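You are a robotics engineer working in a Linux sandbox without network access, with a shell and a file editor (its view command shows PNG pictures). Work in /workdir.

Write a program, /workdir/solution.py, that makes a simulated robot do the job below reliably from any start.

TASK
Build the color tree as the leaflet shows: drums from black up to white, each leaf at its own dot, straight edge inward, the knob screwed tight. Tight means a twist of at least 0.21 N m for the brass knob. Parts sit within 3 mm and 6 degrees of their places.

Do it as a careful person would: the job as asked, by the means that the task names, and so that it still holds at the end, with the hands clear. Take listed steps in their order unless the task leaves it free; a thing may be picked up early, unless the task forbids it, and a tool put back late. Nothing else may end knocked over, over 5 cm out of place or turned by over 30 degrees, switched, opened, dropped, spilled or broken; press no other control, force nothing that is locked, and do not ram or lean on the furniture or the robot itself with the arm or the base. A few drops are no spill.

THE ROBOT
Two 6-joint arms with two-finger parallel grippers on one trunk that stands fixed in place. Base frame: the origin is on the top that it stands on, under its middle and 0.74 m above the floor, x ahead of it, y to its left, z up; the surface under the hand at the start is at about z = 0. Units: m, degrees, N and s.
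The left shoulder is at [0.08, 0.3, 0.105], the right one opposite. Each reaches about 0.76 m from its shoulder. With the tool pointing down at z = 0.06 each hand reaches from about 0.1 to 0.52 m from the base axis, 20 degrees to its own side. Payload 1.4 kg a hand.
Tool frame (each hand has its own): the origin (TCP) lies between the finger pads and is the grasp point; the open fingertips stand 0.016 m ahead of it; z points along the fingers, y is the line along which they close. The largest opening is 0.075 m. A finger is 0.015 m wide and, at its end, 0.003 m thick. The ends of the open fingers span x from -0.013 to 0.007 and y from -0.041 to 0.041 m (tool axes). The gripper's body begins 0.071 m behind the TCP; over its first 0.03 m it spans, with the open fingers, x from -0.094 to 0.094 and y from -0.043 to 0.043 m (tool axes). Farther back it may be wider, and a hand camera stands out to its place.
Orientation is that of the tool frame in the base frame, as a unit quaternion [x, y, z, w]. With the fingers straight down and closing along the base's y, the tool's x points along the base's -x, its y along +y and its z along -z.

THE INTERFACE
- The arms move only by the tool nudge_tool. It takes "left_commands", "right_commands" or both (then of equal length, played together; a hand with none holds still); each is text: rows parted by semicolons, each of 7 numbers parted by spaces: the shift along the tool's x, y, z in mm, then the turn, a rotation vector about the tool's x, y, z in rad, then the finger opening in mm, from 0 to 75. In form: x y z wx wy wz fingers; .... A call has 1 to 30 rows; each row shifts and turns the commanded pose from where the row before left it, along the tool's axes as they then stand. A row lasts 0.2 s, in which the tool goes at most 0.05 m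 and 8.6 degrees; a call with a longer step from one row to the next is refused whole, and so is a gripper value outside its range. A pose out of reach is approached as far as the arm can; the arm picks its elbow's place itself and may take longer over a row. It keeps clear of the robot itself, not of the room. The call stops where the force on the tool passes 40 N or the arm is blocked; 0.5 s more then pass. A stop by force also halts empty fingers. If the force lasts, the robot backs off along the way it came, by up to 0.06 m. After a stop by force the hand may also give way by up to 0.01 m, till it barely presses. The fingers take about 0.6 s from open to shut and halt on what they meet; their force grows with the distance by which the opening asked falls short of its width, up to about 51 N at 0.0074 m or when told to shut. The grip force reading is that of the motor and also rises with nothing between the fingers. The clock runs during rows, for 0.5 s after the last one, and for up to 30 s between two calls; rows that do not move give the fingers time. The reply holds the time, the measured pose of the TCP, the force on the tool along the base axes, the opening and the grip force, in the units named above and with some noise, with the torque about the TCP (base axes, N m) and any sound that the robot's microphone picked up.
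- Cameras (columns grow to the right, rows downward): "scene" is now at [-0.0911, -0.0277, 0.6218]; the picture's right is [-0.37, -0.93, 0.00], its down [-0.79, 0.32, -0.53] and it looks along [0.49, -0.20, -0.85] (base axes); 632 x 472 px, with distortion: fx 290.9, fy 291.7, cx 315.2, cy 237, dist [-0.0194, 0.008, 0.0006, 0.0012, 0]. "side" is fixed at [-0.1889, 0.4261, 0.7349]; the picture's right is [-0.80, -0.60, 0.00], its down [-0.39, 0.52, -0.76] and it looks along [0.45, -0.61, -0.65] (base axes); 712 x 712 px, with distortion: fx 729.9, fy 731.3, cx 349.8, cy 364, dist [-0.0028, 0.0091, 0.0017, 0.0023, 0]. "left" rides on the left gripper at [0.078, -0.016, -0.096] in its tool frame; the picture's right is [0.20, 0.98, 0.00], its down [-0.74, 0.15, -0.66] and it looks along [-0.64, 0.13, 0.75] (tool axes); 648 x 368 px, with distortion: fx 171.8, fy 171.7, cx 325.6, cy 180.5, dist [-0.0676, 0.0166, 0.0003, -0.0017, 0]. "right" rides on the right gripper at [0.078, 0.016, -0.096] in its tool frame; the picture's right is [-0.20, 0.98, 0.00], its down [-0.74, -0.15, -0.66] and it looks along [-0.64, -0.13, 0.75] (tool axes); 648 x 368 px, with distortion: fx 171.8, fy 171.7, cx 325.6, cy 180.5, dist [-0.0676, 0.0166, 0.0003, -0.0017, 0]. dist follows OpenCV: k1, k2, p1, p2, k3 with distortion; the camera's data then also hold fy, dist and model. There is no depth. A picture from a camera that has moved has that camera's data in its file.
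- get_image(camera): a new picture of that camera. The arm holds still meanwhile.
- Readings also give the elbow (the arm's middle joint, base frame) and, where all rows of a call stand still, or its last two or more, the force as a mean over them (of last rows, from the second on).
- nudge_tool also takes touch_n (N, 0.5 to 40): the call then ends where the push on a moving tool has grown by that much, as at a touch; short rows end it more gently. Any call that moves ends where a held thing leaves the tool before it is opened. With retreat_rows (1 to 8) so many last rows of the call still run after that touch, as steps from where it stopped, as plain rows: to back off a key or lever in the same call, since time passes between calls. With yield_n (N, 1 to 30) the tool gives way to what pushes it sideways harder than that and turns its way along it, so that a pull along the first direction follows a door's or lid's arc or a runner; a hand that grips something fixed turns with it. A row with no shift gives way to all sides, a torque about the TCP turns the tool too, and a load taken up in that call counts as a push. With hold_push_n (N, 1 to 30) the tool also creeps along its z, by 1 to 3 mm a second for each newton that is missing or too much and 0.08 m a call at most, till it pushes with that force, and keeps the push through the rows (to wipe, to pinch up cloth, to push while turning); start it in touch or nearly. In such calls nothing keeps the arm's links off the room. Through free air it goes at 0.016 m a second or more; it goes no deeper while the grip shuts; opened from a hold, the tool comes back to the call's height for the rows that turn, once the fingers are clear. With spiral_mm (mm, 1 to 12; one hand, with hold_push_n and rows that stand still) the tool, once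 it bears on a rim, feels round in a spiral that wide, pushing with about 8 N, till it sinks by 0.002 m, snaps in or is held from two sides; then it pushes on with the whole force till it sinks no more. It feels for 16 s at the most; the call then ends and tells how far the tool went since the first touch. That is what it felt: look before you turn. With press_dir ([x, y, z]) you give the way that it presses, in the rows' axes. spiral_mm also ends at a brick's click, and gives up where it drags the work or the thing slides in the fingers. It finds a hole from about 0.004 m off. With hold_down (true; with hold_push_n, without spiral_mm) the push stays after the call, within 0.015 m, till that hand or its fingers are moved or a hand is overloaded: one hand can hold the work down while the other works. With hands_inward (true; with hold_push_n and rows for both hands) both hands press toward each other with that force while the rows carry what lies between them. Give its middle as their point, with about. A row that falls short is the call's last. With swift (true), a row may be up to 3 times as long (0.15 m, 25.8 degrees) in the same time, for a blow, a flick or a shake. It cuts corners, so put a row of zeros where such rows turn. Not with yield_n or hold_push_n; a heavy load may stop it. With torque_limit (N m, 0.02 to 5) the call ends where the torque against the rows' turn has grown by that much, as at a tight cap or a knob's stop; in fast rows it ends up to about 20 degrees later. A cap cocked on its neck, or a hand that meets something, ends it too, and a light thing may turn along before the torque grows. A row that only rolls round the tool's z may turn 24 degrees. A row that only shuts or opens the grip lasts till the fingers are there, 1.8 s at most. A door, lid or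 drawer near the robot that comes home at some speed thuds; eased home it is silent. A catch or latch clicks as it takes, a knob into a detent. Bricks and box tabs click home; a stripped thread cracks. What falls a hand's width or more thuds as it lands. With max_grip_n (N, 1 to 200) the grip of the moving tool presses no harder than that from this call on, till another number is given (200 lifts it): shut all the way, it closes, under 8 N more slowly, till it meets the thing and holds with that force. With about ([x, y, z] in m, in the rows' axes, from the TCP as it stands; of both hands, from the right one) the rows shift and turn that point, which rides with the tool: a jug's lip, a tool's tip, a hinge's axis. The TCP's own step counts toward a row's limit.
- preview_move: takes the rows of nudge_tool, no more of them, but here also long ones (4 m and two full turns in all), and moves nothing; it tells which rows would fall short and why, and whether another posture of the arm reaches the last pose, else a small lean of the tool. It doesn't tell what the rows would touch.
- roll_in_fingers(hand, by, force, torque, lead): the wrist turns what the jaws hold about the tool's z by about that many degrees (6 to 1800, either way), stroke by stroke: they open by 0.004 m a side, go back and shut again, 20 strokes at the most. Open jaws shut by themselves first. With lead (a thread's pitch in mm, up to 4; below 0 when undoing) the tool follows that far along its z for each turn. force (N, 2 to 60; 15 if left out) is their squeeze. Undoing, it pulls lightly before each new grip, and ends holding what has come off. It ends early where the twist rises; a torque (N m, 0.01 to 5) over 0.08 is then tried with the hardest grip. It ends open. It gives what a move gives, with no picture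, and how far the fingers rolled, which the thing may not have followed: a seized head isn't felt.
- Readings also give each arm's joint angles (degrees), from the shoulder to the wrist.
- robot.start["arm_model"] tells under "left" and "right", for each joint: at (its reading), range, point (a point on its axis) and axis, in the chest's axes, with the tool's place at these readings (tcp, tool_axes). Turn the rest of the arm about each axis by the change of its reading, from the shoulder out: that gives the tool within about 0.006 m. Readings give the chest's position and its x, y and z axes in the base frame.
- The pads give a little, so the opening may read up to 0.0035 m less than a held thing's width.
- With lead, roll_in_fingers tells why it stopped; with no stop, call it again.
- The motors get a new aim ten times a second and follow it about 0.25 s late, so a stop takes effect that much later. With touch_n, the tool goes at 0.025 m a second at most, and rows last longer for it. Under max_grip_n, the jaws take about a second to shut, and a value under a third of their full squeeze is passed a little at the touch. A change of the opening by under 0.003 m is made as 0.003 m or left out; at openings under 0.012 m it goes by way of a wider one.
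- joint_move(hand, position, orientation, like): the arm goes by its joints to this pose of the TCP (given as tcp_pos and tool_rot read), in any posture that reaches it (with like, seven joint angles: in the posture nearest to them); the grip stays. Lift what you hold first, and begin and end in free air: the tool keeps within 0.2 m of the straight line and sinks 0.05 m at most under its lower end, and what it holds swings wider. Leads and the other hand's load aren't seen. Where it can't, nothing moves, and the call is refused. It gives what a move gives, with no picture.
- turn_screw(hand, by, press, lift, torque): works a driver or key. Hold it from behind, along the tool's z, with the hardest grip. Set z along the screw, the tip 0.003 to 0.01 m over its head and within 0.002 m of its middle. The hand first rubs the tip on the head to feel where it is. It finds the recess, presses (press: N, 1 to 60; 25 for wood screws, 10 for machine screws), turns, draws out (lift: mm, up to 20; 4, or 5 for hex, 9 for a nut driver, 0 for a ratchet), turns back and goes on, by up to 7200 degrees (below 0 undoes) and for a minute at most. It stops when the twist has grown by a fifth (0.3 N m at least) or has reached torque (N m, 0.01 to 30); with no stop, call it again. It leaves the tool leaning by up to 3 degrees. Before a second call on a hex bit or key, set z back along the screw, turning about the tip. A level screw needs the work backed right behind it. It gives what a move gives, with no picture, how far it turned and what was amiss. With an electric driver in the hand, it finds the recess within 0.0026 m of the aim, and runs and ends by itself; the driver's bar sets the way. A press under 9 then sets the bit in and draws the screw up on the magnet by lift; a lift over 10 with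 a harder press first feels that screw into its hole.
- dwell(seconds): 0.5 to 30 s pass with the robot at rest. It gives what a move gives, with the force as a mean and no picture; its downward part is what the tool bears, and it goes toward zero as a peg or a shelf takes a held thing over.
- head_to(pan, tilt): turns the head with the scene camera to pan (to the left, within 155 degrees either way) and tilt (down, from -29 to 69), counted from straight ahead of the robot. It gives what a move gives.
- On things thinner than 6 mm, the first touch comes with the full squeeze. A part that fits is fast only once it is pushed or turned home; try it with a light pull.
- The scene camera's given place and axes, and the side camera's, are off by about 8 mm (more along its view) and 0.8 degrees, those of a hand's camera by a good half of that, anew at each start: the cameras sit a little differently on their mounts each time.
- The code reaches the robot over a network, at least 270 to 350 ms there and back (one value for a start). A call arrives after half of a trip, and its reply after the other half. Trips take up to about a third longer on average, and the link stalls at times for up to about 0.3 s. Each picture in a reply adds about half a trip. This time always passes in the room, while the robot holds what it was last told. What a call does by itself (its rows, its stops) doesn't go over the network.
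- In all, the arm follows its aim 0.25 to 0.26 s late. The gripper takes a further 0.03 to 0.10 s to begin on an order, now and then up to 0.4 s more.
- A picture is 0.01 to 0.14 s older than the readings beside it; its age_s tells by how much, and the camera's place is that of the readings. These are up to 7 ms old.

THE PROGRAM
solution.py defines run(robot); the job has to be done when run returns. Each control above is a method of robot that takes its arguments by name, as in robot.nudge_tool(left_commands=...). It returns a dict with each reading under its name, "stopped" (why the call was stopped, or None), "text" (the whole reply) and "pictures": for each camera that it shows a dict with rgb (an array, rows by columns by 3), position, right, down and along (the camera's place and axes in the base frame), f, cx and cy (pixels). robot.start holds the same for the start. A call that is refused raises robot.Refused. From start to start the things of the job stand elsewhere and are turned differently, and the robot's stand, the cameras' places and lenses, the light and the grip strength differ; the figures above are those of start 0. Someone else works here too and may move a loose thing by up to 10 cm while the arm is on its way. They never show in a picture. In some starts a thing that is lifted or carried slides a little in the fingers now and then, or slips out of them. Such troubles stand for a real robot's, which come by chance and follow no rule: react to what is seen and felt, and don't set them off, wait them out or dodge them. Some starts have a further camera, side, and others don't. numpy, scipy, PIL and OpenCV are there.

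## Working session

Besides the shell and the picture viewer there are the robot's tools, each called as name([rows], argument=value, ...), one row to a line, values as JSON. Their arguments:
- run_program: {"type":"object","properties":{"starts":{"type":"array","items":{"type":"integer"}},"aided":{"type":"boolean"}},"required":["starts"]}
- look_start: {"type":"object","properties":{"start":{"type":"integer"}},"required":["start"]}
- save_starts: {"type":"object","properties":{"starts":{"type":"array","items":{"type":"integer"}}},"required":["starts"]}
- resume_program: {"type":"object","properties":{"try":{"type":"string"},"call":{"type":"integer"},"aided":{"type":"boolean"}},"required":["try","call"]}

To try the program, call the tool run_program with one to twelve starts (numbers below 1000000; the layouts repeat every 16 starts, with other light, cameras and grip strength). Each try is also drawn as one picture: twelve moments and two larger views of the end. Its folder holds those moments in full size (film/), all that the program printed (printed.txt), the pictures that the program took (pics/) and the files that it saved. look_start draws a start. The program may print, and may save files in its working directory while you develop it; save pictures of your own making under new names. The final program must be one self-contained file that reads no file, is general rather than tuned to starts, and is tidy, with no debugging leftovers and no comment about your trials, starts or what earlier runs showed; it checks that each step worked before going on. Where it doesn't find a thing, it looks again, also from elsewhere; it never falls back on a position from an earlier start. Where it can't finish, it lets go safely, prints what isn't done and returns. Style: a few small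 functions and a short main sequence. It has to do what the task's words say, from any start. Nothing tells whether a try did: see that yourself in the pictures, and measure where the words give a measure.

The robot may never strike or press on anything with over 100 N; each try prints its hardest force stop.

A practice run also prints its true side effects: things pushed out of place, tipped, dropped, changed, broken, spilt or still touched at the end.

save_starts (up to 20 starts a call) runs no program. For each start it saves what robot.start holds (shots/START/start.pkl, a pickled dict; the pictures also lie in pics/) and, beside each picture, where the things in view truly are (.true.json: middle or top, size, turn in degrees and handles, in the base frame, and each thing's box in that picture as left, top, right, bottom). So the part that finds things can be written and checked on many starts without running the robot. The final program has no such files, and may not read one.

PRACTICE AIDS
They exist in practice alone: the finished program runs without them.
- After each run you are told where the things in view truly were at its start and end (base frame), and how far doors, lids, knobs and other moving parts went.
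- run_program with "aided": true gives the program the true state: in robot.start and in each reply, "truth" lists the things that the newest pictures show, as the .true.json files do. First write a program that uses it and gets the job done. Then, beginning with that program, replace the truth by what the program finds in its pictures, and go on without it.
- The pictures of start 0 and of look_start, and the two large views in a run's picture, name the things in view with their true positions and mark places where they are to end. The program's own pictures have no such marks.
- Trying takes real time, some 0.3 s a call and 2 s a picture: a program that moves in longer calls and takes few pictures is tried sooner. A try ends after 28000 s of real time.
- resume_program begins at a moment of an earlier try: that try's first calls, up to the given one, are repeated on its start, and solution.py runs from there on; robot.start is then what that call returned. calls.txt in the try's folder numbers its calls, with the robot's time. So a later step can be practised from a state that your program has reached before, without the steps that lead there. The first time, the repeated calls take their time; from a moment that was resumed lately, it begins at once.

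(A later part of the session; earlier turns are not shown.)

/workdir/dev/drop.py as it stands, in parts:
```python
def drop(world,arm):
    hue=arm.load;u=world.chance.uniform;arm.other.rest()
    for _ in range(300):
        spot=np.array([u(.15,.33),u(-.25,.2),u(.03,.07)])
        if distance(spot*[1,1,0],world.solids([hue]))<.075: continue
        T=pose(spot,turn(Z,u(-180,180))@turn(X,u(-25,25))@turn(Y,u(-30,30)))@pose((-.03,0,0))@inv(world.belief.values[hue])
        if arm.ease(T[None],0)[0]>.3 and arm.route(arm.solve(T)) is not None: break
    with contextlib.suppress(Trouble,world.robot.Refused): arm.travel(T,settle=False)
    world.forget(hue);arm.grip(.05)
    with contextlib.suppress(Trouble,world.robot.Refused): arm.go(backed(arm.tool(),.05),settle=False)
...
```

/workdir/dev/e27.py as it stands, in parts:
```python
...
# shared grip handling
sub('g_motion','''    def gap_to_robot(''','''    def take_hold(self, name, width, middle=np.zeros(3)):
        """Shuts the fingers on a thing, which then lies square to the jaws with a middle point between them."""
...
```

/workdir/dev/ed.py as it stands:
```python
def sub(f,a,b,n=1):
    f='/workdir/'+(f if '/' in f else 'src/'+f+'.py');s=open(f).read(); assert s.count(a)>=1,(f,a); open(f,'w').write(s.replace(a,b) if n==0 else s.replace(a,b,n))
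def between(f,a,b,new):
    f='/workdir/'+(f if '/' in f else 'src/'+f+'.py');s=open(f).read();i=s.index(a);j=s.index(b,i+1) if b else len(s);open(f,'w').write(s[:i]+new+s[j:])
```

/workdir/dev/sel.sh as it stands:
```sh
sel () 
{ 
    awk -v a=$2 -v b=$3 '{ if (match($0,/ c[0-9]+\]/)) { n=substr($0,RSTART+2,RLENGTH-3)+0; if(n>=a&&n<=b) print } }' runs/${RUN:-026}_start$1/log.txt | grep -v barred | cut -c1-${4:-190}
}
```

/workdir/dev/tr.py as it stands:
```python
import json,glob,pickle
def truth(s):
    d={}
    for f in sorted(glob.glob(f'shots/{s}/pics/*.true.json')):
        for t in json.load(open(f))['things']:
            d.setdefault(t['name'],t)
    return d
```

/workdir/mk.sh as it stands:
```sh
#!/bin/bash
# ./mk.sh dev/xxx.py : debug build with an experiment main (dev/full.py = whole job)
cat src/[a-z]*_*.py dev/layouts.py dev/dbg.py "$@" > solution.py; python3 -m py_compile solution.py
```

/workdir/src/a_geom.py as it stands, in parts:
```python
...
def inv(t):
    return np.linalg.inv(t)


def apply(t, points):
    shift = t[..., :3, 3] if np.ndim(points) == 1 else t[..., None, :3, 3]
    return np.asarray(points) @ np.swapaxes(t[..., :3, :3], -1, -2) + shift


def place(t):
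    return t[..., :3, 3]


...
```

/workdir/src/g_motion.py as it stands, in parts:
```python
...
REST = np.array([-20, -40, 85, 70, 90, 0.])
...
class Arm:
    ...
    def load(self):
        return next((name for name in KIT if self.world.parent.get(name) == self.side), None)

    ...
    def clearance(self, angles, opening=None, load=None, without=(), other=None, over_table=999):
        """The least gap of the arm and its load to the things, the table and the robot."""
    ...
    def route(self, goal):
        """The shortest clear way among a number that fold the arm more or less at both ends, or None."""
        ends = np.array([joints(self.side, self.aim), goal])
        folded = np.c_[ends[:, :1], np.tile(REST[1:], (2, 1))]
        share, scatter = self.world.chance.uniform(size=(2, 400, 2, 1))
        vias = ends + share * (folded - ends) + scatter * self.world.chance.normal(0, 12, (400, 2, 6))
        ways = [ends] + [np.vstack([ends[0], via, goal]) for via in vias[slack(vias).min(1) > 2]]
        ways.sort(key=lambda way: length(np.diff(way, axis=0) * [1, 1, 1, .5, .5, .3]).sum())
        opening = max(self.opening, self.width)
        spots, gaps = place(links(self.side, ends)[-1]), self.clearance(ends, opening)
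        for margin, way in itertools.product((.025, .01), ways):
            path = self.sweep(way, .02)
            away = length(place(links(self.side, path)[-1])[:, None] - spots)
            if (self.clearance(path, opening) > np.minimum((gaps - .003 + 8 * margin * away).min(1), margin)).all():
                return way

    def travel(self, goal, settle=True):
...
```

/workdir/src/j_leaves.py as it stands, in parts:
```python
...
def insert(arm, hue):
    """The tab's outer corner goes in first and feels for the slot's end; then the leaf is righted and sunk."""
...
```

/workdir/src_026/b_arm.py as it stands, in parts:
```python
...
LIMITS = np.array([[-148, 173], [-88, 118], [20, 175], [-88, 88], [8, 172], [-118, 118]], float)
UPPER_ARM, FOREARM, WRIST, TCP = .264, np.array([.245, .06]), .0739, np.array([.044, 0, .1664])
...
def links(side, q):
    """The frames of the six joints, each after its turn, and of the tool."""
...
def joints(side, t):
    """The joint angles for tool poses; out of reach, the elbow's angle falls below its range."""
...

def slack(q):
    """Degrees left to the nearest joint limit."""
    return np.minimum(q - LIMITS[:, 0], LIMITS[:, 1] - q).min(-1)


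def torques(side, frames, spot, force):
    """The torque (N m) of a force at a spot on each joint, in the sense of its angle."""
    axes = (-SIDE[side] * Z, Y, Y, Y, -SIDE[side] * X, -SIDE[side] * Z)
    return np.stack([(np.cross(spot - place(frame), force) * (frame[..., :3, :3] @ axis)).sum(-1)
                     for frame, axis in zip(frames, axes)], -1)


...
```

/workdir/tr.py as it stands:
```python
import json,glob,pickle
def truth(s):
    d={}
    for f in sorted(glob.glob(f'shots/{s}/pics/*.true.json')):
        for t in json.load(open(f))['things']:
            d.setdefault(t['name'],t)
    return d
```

run_program(starts=[2,7,10,12], aided=true)

```text
start 2: the program ran to its end; ended at 133 s after 48 calls; force stops 0; side effects: ct teal is still touched; picture: runs/028_start2/film.png
truly, at the start (base frame, m): color tree foot middle [0.401, -0.156, 0.087], turned 179.0 degrees; black drum middle [0.2, -0.158, 0.016], turned -107.0 degrees; dark grey drum middle [0.168, 0.097, 0.014], turned 144.0 degrees; light grey drum middle [0.24, -0.275, 0.016], turned -3.0 degrees; white drum middle [0.2, -0.039, 0.015], turned -178.0 degrees; green hue leaf middle [0.401, 0.142, 0.075], turned 8.0 degrees; red hue leaf middle [0.408, 0.096, 0.076], turned 8.0 degrees; purple hue leaf middle [0.414, 0.051, 0.076], turned 8.0 degrees; yellow hue leaf middle [0.421, 0.005, 0.075], turned 8.0 degrees; blue hue leaf middle [0.378, -0.362, 0.076], turned -2.0 degrees; pink hue leaf middle [0.376, -0.408, 0.075], turned -2.0 degrees; orange hue leaf middle [0.374, -0.454, 0.075], turned -2.0 degrees; teal hue leaf middle [0.361, -0.499, 0.075], turned -2.0 degrees; top disc middle [0.177, 0.209, 0.007], turned 155.0 degrees; brass knob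 middle [0.219, -0.423, 0.009], turned -82.0 degrees; leaf holder middle [0.39, 0.071, 0.012], turned -82.0 degrees
truly, at the end (base frame, m): color tree foot middle [0.331, -0.13, 0.087], turned 179.0 degrees; black drum middle [0.2, -0.158, 0.016], turned -107.0 degrees; dark grey drum middle [0.168, 0.097, 0.014], turned 144.0 degrees; light grey drum middle [0.24, -0.275, 0.016], turned -3.0 degrees; white drum middle [0.2, -0.039, 0.015], turned -178.0 degrees; green hue leaf middle [0.401, 0.142, 0.075], turned 8.0 degrees; red hue leaf middle [0.408, 0.096, 0.076], turned 8.0 degrees; purple hue leaf middle [0.414, 0.051, 0.076], turned 8.0 degrees; yellow hue leaf middle [0.421, 0.005, 0.075], turned 8.0 degrees; blue hue leaf middle [0.378, -0.362, 0.076], turned -2.0 degrees; pink hue leaf middle [0.376, -0.408, 0.075], turned -2.0 degrees; orange hue leaf middle [0.374, -0.454, 0.075], turned -2.0 degrees; teal hue leaf middle [0.313, -0.497, 0.126], turned -2.0 degrees; top disc middle [0.177, 0.209, 0.007], turned 155.0 degrees; brass knob middle [0.219, -0.423, 0.009], turned -82.0 degrees; leaf holder middle [0.354, -0.43, 0.012], turned -92.0 degrees
[29s c7] TROUBLE the foot is not where it was
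[133s c46] , in run
    try: f(robot)
         ~^^^^^^^
  File "solution.py", line 2151, in run
    drop(world,holder_of(world,hue))
    ~~~~^^^^^^^^^^^^^^^^^^^^^^^^^^^^
  File "solution.py", line 2131, in drop
    with contextlib.suppress(Trouble,world.robot.Refused): arm.travel(T,settle=False)
                                                                      ^
UnboundLocalError: cannot access local variable 'T' where it is not associated with a value

start 7: the program ran to its end; ended at 139 s after 46 calls; force stops 0; side effects: ct teal is still touched; picture: runs/028_start7/film.png
truly, at the start (base frame, m): color tree foot middle [0.294, -0.16, 0.087], turned -176.0 degrees; black drum middle [0.294, -0.411, 0.016], turned 91.0 degrees; dark grey drum middle [0.255, 0.068, 0.014], turned 175.0 degrees; light grey drum middle [0.282, -0.307, 0.016], turned -97.0 degrees; white drum middle [0.184, -0.009, 0.015], turned 32.0 degrees; green hue leaf middle [0.415, 0.155, 0.075], turned 16.0 degrees; red hue leaf middle [0.427, 0.111, 0.076], turned 16.0 degrees; purple hue leaf middle [0.44, 0.067, 0.076], turned 16.0 degrees; yellow hue leaf middle [0.453, 0.023, 0.075], turned 16.0 degrees; blue hue leaf middle [0.423, -0.348, 0.076], turned 14.0 degrees; pink hue leaf middle [0.434, -0.392, 0.075], turned 14.0 degrees; orange hue leaf middle [0.445, -0.437, 0.075], turned 14.0 degrees; teal hue leaf middle [0.446, -0.484, 0.075], turned 14.0 degrees; top disc middle [0.223, 0.202, 0.007], turned -86.0 degrees; brass knob middle [0.14, -0.479, 0.009], turned -39.0 degrees; leaf holder middle [0.413, 0.083, 0.012], turned -74.0 degrees
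truly, at the end (base frame, m): color tree foot middle [0.294, -0.16, 0.087], turned -176.0 degrees; black drum middle [0.294, -0.411, 0.016], turned 91.0 degrees; dark grey drum middle [0.255, 0.068, 0.014], turned 175.0 degrees; light grey drum middle [0.282, -0.307, 0.016], turned -97.0 degrees; white drum middle [0.184, -0.009, 0.015], turned 32.0 degrees; green hue leaf middle [0.415, 0.155, 0.075], turned 16.0 degrees; red hue leaf middle [0.427, 0.111, 0.076], turned 16.0 degrees; purple hue leaf middle [0.44, 0.067, 0.076], turned 16.0 degrees; yellow hue leaf middle [0.453, 0.023, 0.075], turned 16.0 degrees; blue hue leaf middle [0.423, -0.348, 0.076], turned 14.0 degrees; pink hue leaf middle [0.434, -0.392, 0.075], turned 14.0 degrees; orange hue leaf middle [0.445, -0.437, 0.075], turned 14.0 degrees; teal hue leaf middle [0.4, -0.497, 0.126], turned 14.0 degrees; top disc middle [0.223, 0.202, 0.007], turned -86.0 degrees; brass knob middle [0.14, -0.479, 0.009], turned -39.0 degrees; leaf holder middle [0.419, -0.42, 0.012], turned -76.0 degrees
[139s c44] , in run
    try: f(robot)
         ~^^^^^^^
  File "solution.py", line 2151, in run
    drop(world,holder_of(world,hue))
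    ~~~~^^^^^^^^^^^^^^^^^^^^^^^^^^^^
  File "solution.py", line 2131, in drop
    with contextlib.suppress(Trouble,world.robot.Refused): arm.travel(T,settle=False)
                                                                      ^
UnboundLocalError: cannot access local variable 'T' where it is not associated with a value

start 10: the program ran to its end; ended at 143 s after 50 calls; force stops 0; side effects: ct orange is still touched; picture: runs/028_start10/film.png
truly, at the start (base frame, m): color tree foot middle [0.24, -0.192, 0.087], turned -89.0 degrees; black drum middle [0.187, -0.469, 0.016], turned 73.0 degrees; dark grey drum middle [0.182, 0.069, 0.014], turned -104.0 degrees; light grey drum middle [0.255, -0.528, 0.016], turned -169.0 degrees; white drum middle [0.104, -0.016, 0.015], turned 113.0 degrees; green hue leaf middle [0.333, 0.138, 0.075], turned -11.0 degrees; red hue leaf middle [0.324, 0.093, 0.076], turned -11.0 degrees; purple hue leaf middle [0.315, 0.048, 0.076], turned -11.0 degrees; yellow hue leaf middle [0.306, 0.003, 0.075], turned -11.0 degrees; blue hue leaf middle [0.404, -0.348, 0.076], turned 1.0 degrees; pink hue leaf middle [0.405, -0.394, 0.075], turned 1.0 degrees; orange hue leaf middle [0.405, -0.44, 0.075], turned 1.0 degrees; teal hue leaf middle [0.396, -0.487, 0.075], turned 1.0 degrees; top disc middle [0.107, 0.163, 0.007], turned -59.0 degrees; brass knob middle [0.386, -0.561, 0.009], turned -95.0 degrees; leaf holder middle [0.299, 0.075, 0.012], turned -101.0 degrees
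truly, at the end (base frame, m): color tree foot middle [0.24, -0.192, 0.087], turned -89.0 degrees; black drum middle [0.187, -0.469, 0.016], turned 73.0 degrees; dark grey drum middle [0.182, 0.069, 0.014], turned -104.0 degrees; light grey drum middle [0.255, -0.528, 0.016], turned -169.0 degrees; white drum middle [0.104, -0.016, 0.015], turned 113.0 degrees; green hue leaf middle [0.333, 0.138, 0.075], turned -11.0 degrees; red hue leaf middle [0.324, 0.093, 0.076], turned -11.0 degrees; purple hue leaf middle [0.315, 0.048, 0.076], turned -11.0 degrees; yellow hue leaf middle [0.306, 0.003, 0.075], turned -11.0 degrees; blue hue leaf middle [0.404, -0.348, 0.076], turned 1.0 degrees; pink hue leaf middle [0.405, -0.394, 0.075], turned 1.0 degrees; orange hue leaf middle [0.358, -0.445, 0.126], turned 0.0 degrees; teal hue leaf middle [0.396, -0.487, 0.075], turned 1.0 degrees; top disc middle [0.107, 0.163, 0.007], turned -59.0 degrees; brass knob middle [0.386, -0.561, 0.009], turned -95.0 degrees; leaf holder middle [0.384, -0.418, 0.012], turned -89.0 degrees
[87s c24] TROUBLE the foot is not where it was
[143s c48] , in run
    try: f(robot)
         ~^^^^^^^
  File "solution.py", line 2151, in run
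    drop(world,holder_of(world,hue))
    ~~~~^^^^^^^^^^^^^^^^^^^^^^^^^^^^
  File "solution.py", line 2131, in drop
    with contextlib.suppress(Trouble,world.robot.Refused): arm.travel(T,settle=False)
                                                                      ^
UnboundLocalError: cannot access local variable 'T' where it is not associated with a value

start 12: the program ran to its end; ended at 478 s after 199 calls; force stops 0; side effects: ct red is still touched; picture: runs/028_start12/film.png
truly, at the start (base frame, m): color tree foot middle [0.255, -0.187, 0.087], turned 114.0 degrees; black drum middle [0.22, -0.381, 0.016], turned 137.0 degrees; dark grey drum middle [0.165, -0.007, 0.014], turned -36.0 degrees; light grey drum middle [0.122, -0.436, 0.016], turned 3.0 degrees; white drum middle [0.256, -0.008, 0.015], turned -97.0 degrees; green hue leaf middle [0.386, 0.161, 0.075], turned 6.0 degrees; red hue leaf middle [0.39, 0.115, 0.076], turned 6.0 degrees; purple hue leaf middle [0.395, 0.069, 0.076], turned 6.0 degrees; yellow hue leaf middle [0.4, 0.023, 0.075], turned 6.0 degrees; blue hue leaf middle [0.405, -0.393, 0.076], turned -2.0 degrees; pink hue leaf middle [0.404, -0.439, 0.075], turned -2.0 degrees; orange hue leaf middle [0.402, -0.485, 0.075], turned -2.0 degrees; teal hue leaf middle [0.39, -0.53, 0.075], turned -2.0 degrees; top disc middle [0.126, 0.159, 0.007], turned 91.0 degrees; brass knob middle [0.249, -0.59, 0.009], turned 11.0 degrees; leaf holder middle [0.372, 0.09, 0.012], turned -84.0 degrees
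truly, at the end (base frame, m): color tree foot middle [0.255, -0.187, 0.087], turned 114.0 degrees; black drum middle [0.22, -0.381, 0.016], turned 137.0 degrees; dark grey drum middle [0.165, -0.007, 0.014], turned -36.0 degrees; light grey drum middle [0.122, -0.436, 0.016], turned 3.0 degrees; white drum middle [0.256, -0.032, 0.015], turned -109.0 degrees; green hue leaf middle [0.386, 0.161, 0.075], turned 6.0 degrees; red hue leaf middle [0.339, 0.11, 0.12], turned 6.0 degrees; purple hue leaf middle [0.122, 0.104, 0.009], turned -64.0 degrees; yellow hue leaf middle [0.4, 0.023, 0.075], turned 6.0 degrees; blue hue leaf middle [0.405, -0.393, 0.076], turned -2.0 degrees; pink hue leaf middle [0.404, -0.439, 0.075], turned -2.0 degrees; orange hue leaf middle [0.402, -0.485, 0.075], turned -2.0 degrees; teal hue leaf middle [0.39, -0.53, 0.075], turned -2.0 degrees; top disc middle [0.124, 0.168, 0.007], turned 88.0 degrees; brass knob middle [0.249, -0.59, 0.009], turned 11.0 degrees; leaf holder middle [0.372, 0.09, 0.012], turned -84.0 degrees
[151s c52] gather purple left 0.003 [225.4 104.9  14. ] 8.774
[217s c80] relayed purple
[236s c86] gather purple left 0.003 [210.9  95.5  19.4] 13.559
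[304s c117] relayed purple
[310s c122] gather purple right 0.124 [98.4 56.4 13.7] 17.269
[379s c151] relayed purple
[388s c155] TROUBLE the right arm cannot get there
[404s c162] TROUBLE the right arm cannot get there
[443s c179] outer
[478s c194] , in run
    try: f(robot)
         ~^^^^^^^
  File "solution.py", line 2151, in run
    drop(world,holder_of(world,hue))
    ~~~~^^^^^^^^^^^^^^^^^^^^^^^^^^^^
  File "solution.py", line 2131, in drop
    with contextlib.suppress(Trouble,world.robot.Refused): arm.travel(T,settle=False)
                                                                      ^
UnboundLocalError: cannot access local variable 'T' where it is not associated with a value
```

```bash
cd /workdir && . dev/sel.sh; RUN=028 sel 12 45 180 170 | grep -v "^\[[0-9]*s c[0-9]*\]      " | head -150
```

```text
[141s c45] hold purple 0.003
[151s c51]   find purple -0.03 next -0.08 [213.2 113.9   2. ] -12.000
[151s c52]   find purple 0.12 next -9.00 [208.2 113.9   2. ] -12.000
[151s c52]   fit #47 19 s purple 0.38/74  inn [-2.2 -3.   2.6 -1.   2.5  1.1]  vs truth [ 4.9 65.3 63. ] [89.  -1.2  0.4] tilt 90
[151s c52] meeting 118 1.000 0.045
[151s c52] gather purple left 0.003 [225.4 104.9  14. ] 8.774
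[166s c54]   fit #48 20 l purple 0.37/71  inn [-1.4  1.4 -0.4  1.8  0.5 -0.8]  vs truth [ 3.7 66.2 64.4] [90.5 -0.3 -0.1] tilt 90
[166s c54] expect purple 0.374
[170s c56]   fit #49 21 l purple 0.38/55  inn [-0.  -0.4  0.1  0.2 -0.1  0.5]  vs truth [ 4.1 65.4 63.9] [90.4 -0.9  0.4] tilt 90
[170s c56] expect purple 0.383
[173s c58]   fit #50 22 l purple 0.41/45  inn [-0.4  0.2  0.5  0.1 -0.2  0. ]  vs truth [ 3.7 65.1 64.3] [90.4 -0.8  0.1] tilt 90
[173s c58] expect purple 0.406
[173s c58] grip purple [-0.4  0.2  0.7 -0.1  0.   0. ]
[178s c61] hold purple 0.037
[181s c63]   fit #51 24 s purple 0.20/40 BAD inn [ 0.5  1.   2.6 -6.9  0.  -0. ]  vs truth [ 0.2 67.4 68.3] [84.1 -2.6 -4.8] tilt 91
[181s c64]   fit #52 25 l purple 0.43/18  inn [ 0.1  0.4  1.2 -5.8  0.1  0. ]  vs truth [ 0.1 69.2 67.7] [85.2 -2.8 -4.6] tilt 91
[181s c64] meeting 142 1.000 0.037
[187s c66]   fit #53 26 s purple 0.11/38 BAD inn [0.1 0.  2.7 1.8 0.  0. ]  vs truth [-8.  42.7  5. ] [ 35.8 -14.8   2.7] tilt 40
[187s c67]   fit #54 27 l purple 0.35/18  inn [-0.2 -1.8  1.4  1.5 -0.  -0.1]  vs truth [-6.8 41.6  2.9] [ 35.6 -14.9   2.6] tilt 40
[193s c69]   fit #55 28 r purple 0.30/84  inn [-0.1  4.1  0.1  2.   0.1 -0.1]  vs truth [-9.1 46.2  5.4] [ 37.7 -14.7   2.9] tilt 40
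[197s c71]   fit #56 29 r purple 0.26/84  inn [ 0.1  0.8  0.5  0.8  0.1 -0. ]  vs truth [-8.4 45.1  5. ] [ 38.4 -14.7   3. ] tilt 40
[201s c73]   fit #57 30 r purple 0.28/83  inn [ 0.   1.  -0.3  0.5  0.  -0.1]  vs truth [-8.6 45.8  5. ] [ 38.4 -14.7   2.9] tilt 40
[205s c75]   fit #58 31 r purple 0.31/82  inn [ 0.5  0.4 -0.5  0.3  0.1 -0.1]  vs truth [-8.2 46.4  4.8] [ 38.5 -14.6   2.9] tilt 40
[205s c75] grip purple [-0.3 -0.6  0.1  0.1 -0.1 -0. ]
[207s c76] hold purple 0.003
[211s c79]   fit #59 32 l purple 0.24/70  inn [ 0.4 -0.3  0.5  0.1  1.4 -0.1]  vs truth [-7.1 44.4  4.2] [ 38.2 -13.2   3.2] tilt 40
[217s c80] relayed purple
[226s c84]   find purple nothing
[226s c85]   find purple 0.12 next -9.00 [217.8  76.    2. ] 96.000
[226s c85]   fit #60 34 s purple 0.37/82  inn [-1.1 -3.3 -0.7 -4.3 -0.8  1.1]  vs truth [59.5  7.7 69.3] [-94.3   1.1   0.8] tilt 90
[226s c85] meeting 10 1.000 0.045
[236s c86] gather purple left 0.003 [210.9  95.5  19.4] 13.559
[246s c89]   fit #61 35 l purple 0.43/70  inn [-1.5  1.7 -1.   2.8  0.1 -0.4]  vs truth [60.4  6.3 67.9] [-90.7   0.7   0.2] tilt 90
[246s c89] expect purple 0.427
[250s c91]   fit #62 36 l purple 0.49/53  inn [-0.1  0.4 -0.2  0.5 -0.1 -0.2]  vs truth [60.2  6.8 67.6] [-90.5   0.5   0.2] tilt 90
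[250s c91] expect purple 0.491
[254s c93]   fit #63 37 l purple 0.46/44  inn [-0.6  1.6  0.5  0.3  0.  -0.9]  vs truth [59.6  6.1 66. ] [-90.3  -0.2  -0.5] tilt 90
[254s c93] expect purple 0.463
[254s c93] grip purple [ 1.3  0.2 -0.8 -0.9  0.5 -0.1]
[259s c96] hold purple 0.037
[261s c98]   fit #64 39 s purple 0.29/36  inn [-0.1  0.1 -0.8 -3.4 -0.   0. ]  vs truth [61.3  6.7 67.2] [-93.5  -0.4  -0.7] tilt 90
[261s c99]   fit #65 40 l purple 0.38/30  inn [ 0.1 -0.2  0.4  2.6  0.2  0. ]  vs truth [61.5  7.1 67.3] [-90.9  -0.1  -0.7] tilt 90
[261s c99] meeting 22 1.000 0.048
[267s c101]   fit #66 41 s purple 0.36/79  inn [ 0.3  1.3 -0.4  1.5  0.1 -0. ]  vs truth [40.  27.3 37. ] [-52.   13.2   6.9] tilt 54
[267s c102]   fit #67 42 l purple 0.51/28  inn [ 0.2 -0.   0.5  0.1 -0.1 -0.1]  vs truth [39.7 27.1 37.8] [-52.1  13.1   7. ] tilt 54
[277s c105]   fit #68 43 r purple 0.40/86  inn [-0.1  2.4 -2.8  0.  -0.1  0. ]  vs truth [40.7 27.  34.7] [-51.9  12.9   7. ] tilt 54
[281s c107]   fit #69 44 r purple 0.38/86  inn [-0.3  0.9 -0.1  0.  -0.  -0.3]  vs truth [40.  26.6 36.7] [-52.1  12.9   6.8] tilt 54
[285s c109]   fit #70 45 r purple 0.38/86  inn [-0.2 -2.1 -0.2 -0.3 -0.  -0.6]  vs truth [41.  28.  38.7] [-52.5  12.7   6.5] tilt 54
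[288s c111]   fit #71 46 r purple 0.35/82  inn [ 0.1 -0.8 -1.  -0.  -0.2 -0.5]  vs truth [41.2 28.5 37.6] [-52.3  12.5   6.6] tilt 55
[288s c111] grip purple [ 1.9  3.5  0.8 -0.7  0.3  0.1]
[294s c113] hold purple 0.003
[297s c116]   fit #72 47 l purple 0.44/59  inn [-0.5  0.7 -0.2  0.   0.3  0. ]  vs truth [40.8 28.5 38.1] [-52.4  13.2   7. ] tilt 54
[304s c117] relayed purple
[310s c121]   find purple nothing
[310s c122]   find purple 0.14 next -9.00 [219.3  75.4   2. ] 108.000
[310s c122]   fit #73 49 s purple 0.38/78  inn [-3.6 -3.6  0.  -3.2  0.8  1.1]  vs truth [57.1 18.1 69.6] [-93.2   0.7   1. ] tilt 90
[310s c122] meeting 154 1.000 0.004
[310s c122] gather purple right 0.124 [98.4 56.4 13.7] 17.269
[322s c124]   fit #74 50 r purple 0.40/59  inn [ 0.6  1.3  2.8  1.3 -0.3 -0.4]  vs truth [54.1 18.  68.2] [-91.4  -0.2   0.7] tilt 90
[322s c124] expect purple 0.397
[326s c126]   fit #75 51 r purple 0.36/46  inn [0.8 0.6 0.5 0.4 0.1 0.3]  vs truth [55.  18.6 69.2] [-91.4   0.1   0.5] tilt 90
[326s c126] expect purple 0.363
[329s c128]   fit #76 52 r purple 0.34/34  inn [ 0.6  0.1 -0.4  0.3  0.1 -0.2]  vs truth [55.7 18.8 69.6] [-91.4  -0.2   0.3] tilt 90
[329s c128] expect purple 0.340
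[329s c128] grip purple [ 1.1  0.3 -0.6  0.  -0.1  0.2]
[334s c131] hold purple 0.041
[337s c133]   fit #77 54 s purple 0.32/21  inn [-0.4 -6.5 -2.2 -3.2 -0.   0. ]  vs truth [57.2 20.2 76.7] [-94.2  -0.4   0.2] tilt 90
[337s c134]   fit #78 55 r purple 0.56/23  inn [-0.1  1.9  2.5  1.6 -0.1  0. ]  vs truth [54.9 19.4 74.6] [-92.4  -0.3   0.2] tilt 90
[337s c134] meeting 124 1.000 0.005
[348s c137]   fit #79 56 s purple 0.51/44  inn [ 0.7  8.8  1.8  4.2 -0.1 -0. ]  vs truth [-51.4  44.4  91.6] [-92.4  25.5  28. ] tilt 94
[348s c138]   fit #80 57 r purple 0.48/24  inn [-0.2 -2.1 -0.6 -0.6  0.1  0. ]  vs truth [-52.5  43.2  93.8] [-93.4  25.5  28.1] tilt 94
[355s c140]   fit #81 58 l purple 0.49/69  inn [ 0.7  2.2 -0.2  1.1  0.2  0.5]  vs truth [-52.6  45.1  92.4] [-92.4  26.3  28.1] tilt 94
[359s c142]   fit #82 59 l purple 0.47/80  inn [ 0.3  0.5 -0.3 -0.   0.   0.4]  vs truth [-52.2  45.4  91.5] [-92.4  26.2  28.3] tilt 94
[363s c144]   fit #83 60 l purple 0.46/80  inn [ 0.8 -0.6 -0.7 -0.1  0.3  0.3]  vs truth [-54.   45.3  92.2] [-92.5  26.3  28.1] tilt 94
[366s c146]   fit #84 61 l purple 0.42/78  inn [ 1.  -0.8 -0.3  0.   0.3  0.2]  vs truth [-54.6  44.8  92.4] [-92.4  26.4  28.2] tilt 94
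[366s c146] grip purple [-0.9 -0.4 -1.1  0.1  0.1  0.5]
[369s c147] hold purple 0.003
[373s c150]   fit #85 62 r purple 0.27/53  inn [ 0.1 -0.5  1.1  0.   0.3 -0. ]  vs truth [-52.9  44.5  92.7] [-92.2  26.3  28. ] tilt 94
[379s c151] relayed purple
[379s c151] meeting 21 1.000 0.026
[384s c153]   fit #86 63 s purple 0.46/74  inn [ 2.  -1.6 -4.8  0.8  0.9 -0.1]  vs truth [ 2.1 23.3 23.9] [ 0.1 25.8  0.4] tilt 25
[384s c154]   fit #87 64 l purple 0.48/42  inn [-1.8 -0.   2.6 -0.3 -0.2  0.2]  vs truth [ 3.  23.5 28.9] [-0.6 25.7  1.1] tilt 25
[388s c155] TROUBLE the right arm cannot get there
[390s c156] meeting 12 1.000 0.026
[394s c158]   fit #88 65 s purple 0.51/75  inn [ 1.2 -0.1 -1.6  0.3  0.1 -0.2]  vs truth [ 4.2 22.9 24.3] [-0.  25.1 -0.3] tilt 25
[394s c159]   fit #89 66 l purple 0.42/41  inn [-1.4  0.   1.7 -0.   0.   0.2]  vs truth [ 4.2 23.1 27.7] [-0.1 25.3  0.1] tilt 25
[402s c161]   fit #90 67 r purple 0.36/60  inn [ 1.2  0.2 -3.3  0.   0.7 -0.3]  vs truth [ 4.4 23.6 22.7] [-0.3 25.9 -0.6] tilt 25
[404s c162] TROUBLE the right arm cannot get there
[408s c163] meeting 9 0.878 0.026
[412s c165]   fit #91 68 s purple 0.46/73  inn [ 1.2  0.2 -1.   0.1 -1.2 -0.1]  vs truth [ 3.1 22.5 21.9] [ 0.4 23.3 -0.3] tilt 23
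[412s c166]   fit #92 69 l purple 0.42/42  inn [ 0.2 -0.   0.5 -0.2 -0.6  0.2]  vs truth [ 2.8 21.8 23.5] [ 0.3 22.8  0.2] tilt 23
[420s c168]   fit #93 70 r purple 0.37/62  inn [-0.4 -2.  -2.3 -0.2  1.5 -0.4]  vs truth [ 1.3 24.3 20.4] [-0.  24.4 -0.4] tilt 23
[423s c170]   fit #94 71 r purple 0.27/78  inn [-0.2 -1.1 -0.3 -0.4  0.1 -0.1]  vs truth [ 2.1 24.  22. ] [-0.2 24.2 -0.2] tilt 23
[428s c172]   fit #95 72 r purple 0.24/80  inn [-0.  -1.4 -1.4 -0.2  0.3 -0.2]  vs truth [ 1.7 24.5 20.8] [-0.  24.4 -0.3] tilt 23
[431s c174]   fit #96 73 r purple 0.28/73  inn [ 0.2 -0.3  0.5  0.1 -0.1 -0.2]  vs truth [ 2.4 23.7 22.1] [ 0.3 24.1 -0.3] tilt 23
[431s c174] grip purple [ 2.1  0.2 -0.4 -0.1  0.2  0.2]
[434s c175] hold purple 0.003
[437s c178]   fit #97 74 l purple 0.44/75  inn [-0.7  1.1  0.2 -0.3 -0.9  0.3]  vs truth [ 3.8 24.3 22.3] [-0.1 23.3  0.1] tilt 23
[443s c179] outer
```

```bash
cd /workdir && . dev/sel.sh; RUN=028 sel 12 151 168 220 | grep -v " fit "; python3 - <<'EOF'
import pickle
R=pickle.load(open('/workdir/runs/028_start12/replies.pkl','rb'))
for r in R:
    if 'out of reach' in r['text']: print(r['n'],[l[:400] for l in r['text'].split('\n') if 'out of reach' in l or 'joint' in l])
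EOF
grep -c "cannot get there" runs/02[56]_start*/log.txt | head -30
```

```text
[379s c151]      right at [ 233. -364.  380.] err [ 3.6 -2.3 -1.9] 0.3 F [-0.3 -0.8 -0.1] M [0.01, 0.02, -0.01] w 0.066 0.000
[379s c151] relayed purple
[379s c151] meeting 21 1.000 0.026
[384s c152]      left at [142.  -2. 247.] err [ 0.3  0.  -2.4] 0.8 F [-0.2 -0.5 -0.6] M [0.01, 0.01, -0.01] w 0.003 49.500
[388s c155]      right at [ 201. -256.  374.] err [ 127.8 -128.1   98.3] 60.9 F [-0.1 -0.5 -0.4] M [0.0, 0.02, -0.03] w 0.028 0.000
[388s c155] TROUBLE the right arm cannot get there
[390s c156]      right at [ 231. -360.  382.] err [2.  2.2 0.5] 1.4 F [-0.4 -0.4 -0.8] M [-0.03, -0.06, 0.05] w 0.028 0.100
[390s c156] meeting 12 1.000 0.026
[394s c157]      left at [163. -17. 278.] err [ 0.4 -0.3 -0.2] 0.5 F [-1.1  0.1 -1.1] M [0.01, 0.02, 0.0] w 0.003 49.800
[402s c160]      right at [  90. -140.  307.] err [ 0.2 -0.3 -0.4] 0.6 F [ 0.5 -1.1 -0.1] M [-0.01, -0.02, 0.02] w 0.028 0.100
[404s c162]      right at [  99. -143.  306.] err [-33.1   8.1   3.5] 1.7 F [-0.7  0.2  1.5] M [-0.06, 0.04, -0.05] w 0.028 0.100
[404s c162] TROUBLE the right arm cannot get there
[408s c163]      right at [ 231. -361.  380.] err [ 1.9  0.4 -1.8] 0.9 F [-0.2 -0.6 -1.6] M [0.02, -0.04, 0.04] w 0.028 0.100
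[408s c163] meeting 9 0.878 0.026
[412s c164]      left at [190. -10. 278.] err [-1.6 -1.  -0.1] 0.5 F [-0.4 -0.2 -0.2] M [0.01, -0.03, -0.01] w 0.003 49.800
[420s c167]      right at [ 131. -136.  314.] err [-0.   0.6  1.1] 0.9 F [-0.5  1.7 -0.6] M [0.01, -0.04, -0.02] w 0.028 0.100
155 ['left_joint angles: [48.0, -35.1, 0.0, 153.7, -40.2, 34.8, 9.8]', 'right_joint angles: [6.8, -52.6, 0.0, 95.1, 64.9, 80.3, -1.4]', "right hand out of reach, approached as far as the arm can: row 8 (row 8: the arm can't take that pose from this posture; short by 0.011 m and 5.0 degrees)", "right joints allow a turn about the tool's z of: [0.0, 0.0]"]
162 ['left_joint angles: [45.8, -28.1, 0.0, 144.5, -40.4, 30.8, 12.3]', 'right_joint angles: [82.6, -67.5, 0.0, 120.8, 49.1, 96.8, 1.4]', "right hand out of reach, approached as far as the arm can: row 1 (row 1: the arm can't take that pose from this posture; short by 0.005 m and 0.0 degrees)", "right joints allow a turn about the tool's z of: [0.0, 0.0]"]
runs/025_start64/log.txt:0
runs/025_start67/log.txt:3
runs/025_start68/log.txt:0
runs/025_start69/log.txt:0
runs/025_start70/log.txt:0
runs/025_start71/log.txt:0
runs/025_start72/log.txt:0
runs/025_start73/log.txt:0
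runs/025_start74/log.txt:0
runs/025_start75/log.txt:1
runs/025_start77/log.txt:0
runs/025_start78/log.txt:0
runs/026_start80/log.txt:0
runs/026_start81/log.txt:0
runs/026_start82/log.txt:0
runs/026_start85/log.txt:0
runs/026_start86/log.txt:0
runs/026_start88/log.txt:1
runs/026_start90/log.txt:0
runs/026_start92/log.txt:0
runs/026_start93/log.txt:0
runs/026_start94/log.txt:0
runs/026_start95/log.txt:0
```

```bash
cd /workdir && cat > dev/t65.py <<'EOF'
from lib import *
def radius(side,q): 
    f=links(side,q);return (apply(inv(f[0]),place(f[4]))[...,0]) if q.ndim==1 else None
for run in ('025_start67','025_start75','026_start88','028_start12'):
    R=pickle.load(open(f'/workdir/runs/{run}/replies.pkl','rb'))
    for r in R:
        if 'out of reach' in r['text']:
            s=r['side'];print(run,r['n'],[l[55:200] for l in r['text'].split('\n') if 'out of reach' in l],joints(s,r['read']).round(),radius(s,joints(s,r['read'])).round(3),radius(s,joints(s,r['aim'])).round(3))
rs=[]
for run in glob.glob('runs/02[56]_start*'):
    R=pickle.load(open(f'{run}/replies.pkl','rb'))
    rs+=[radius(r['side'],joints(r['side'],r['read'])) for r in R[::2] if 'out of reach' not in r['text']]
print(np.sort(rs)[:40].round(3)*1000,np.percentile(rs,[1,2,5,10,50]),radius('left',REST))
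EOF
python3 dev/t65.py | head -30
```

```text
025_start67 124 ["n: row 2 (row 2: the arm would meet the robot's body; short by 0.005 m and 0.0 degrees)"] [ 85.  22. 103.  17.  83. -11.] 0.399 0.405
025_start67 366 ["an: row 16 (row 16: the arm would meet the robot's body; short by 0.005 m and 1.0 degrees)"] [ 30. -55. 143.  40.  61. -11.] 0.105 0.102
025_start67 644 ["an: row 2 (row 2: the arm would meet the robot's body; short by 0.013 m and 0.0 degrees)"] [  4. -11. 141.  67.  99. -28.] 0.175 0.17
025_start75 527 ['an: row 3 (row 3: the arm would meet the other arm; short by 0.009 m and 1.0 degrees)'] [ 73.  61.  42.  36.  65. -27.] 0.552 0.553
026_start88 583 ['an: row 2 (row 2: the arm would meet the other arm; short by 0.003 m and 0.0 degrees)'] [ 73.  60.  43.  36.  67. -27.] 0.549 0.552
028_start12 155 ["an: row 8 (row 8: the arm can't take that pose from this posture; short by 0.011 m and 5.0 degrees)"] [ 10. -53.  95.  65.  84.  -0.] 0.002 0.029
028_start12 162 ["an: row 1 (row 1: the arm can't take that pose from this posture; short by 0.005 m and 0.0 degrees)"] [ 83. -68. 121.  49.  98.   2.] 0.009 0.031
[ 0. 41. 43. 43. 43. 43. 43. 43. 44. 44. 44. 44. 44. 45. 45. 45. 45. 45. 45. 45. 45. 45. 45. 45. 46. 46. 46. 46. 46. 46. 46. 46. 46. 46. 46. 46. 46. 46. 46. 46.] [0.05 0.05 0.05 0.17 0.28] 0.04809497102427335
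```

```bash
cd /workdir/dev && python3 - <<'EOF'
from ed import *
between('b_arm','def slack(q):','def torques','''def slack(q):
    """Degrees left to the nearest joint limit; the axis of the first joint counts as a limit for the wrist."""
    pitches = np.radians(np.cumsum(q[..., 1:4], -1))
    ahead = np.sin(pitches) @ [UPPER_ARM, FOREARM[0], WRIST] - FOREARM[1] * np.cos(pitches[..., 1])
    return np.minimum(np.minimum(q - LIMITS[:, 0], LIMITS[:, 1] - q).min(-1), 500 * ahead + 1)


''')
sub('g_motion','''            if (self.clearance(path, opening) > np.minimum((gaps - .003 + 8 * margin * away).min(1), margin)).all():
                return way
''','''            needed = np.minimum((gaps - .003 + 8 * margin * away).min(1), margin)
            if slack(path).min() > min(slack(ends).min(), 5) - 1 and (self.clearance(path, opening) > needed).all():
                return way
''')
sub('dev/drop.py',"u(-.25,.2)","u(min(world.across),max(world.across))")
sub('dev/drop.py',"<.075: continue","<.07-_/1e4: continue")
sub('dev/drop.py',"range(300)","range(600)")
EOF
cd ..; python3 - <<'EOF'
import sys;sys.path.insert(0,'dev')
from lib import *
print(slack(REST),slack(np.array([10,-53,95,65,84,0.])),slack(np.array([REST,REST])))
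EOF
./mk.sh dev/drop.py
```

```text
15.047485512136673 -9.410272078770193 [15.05 15.05]
```

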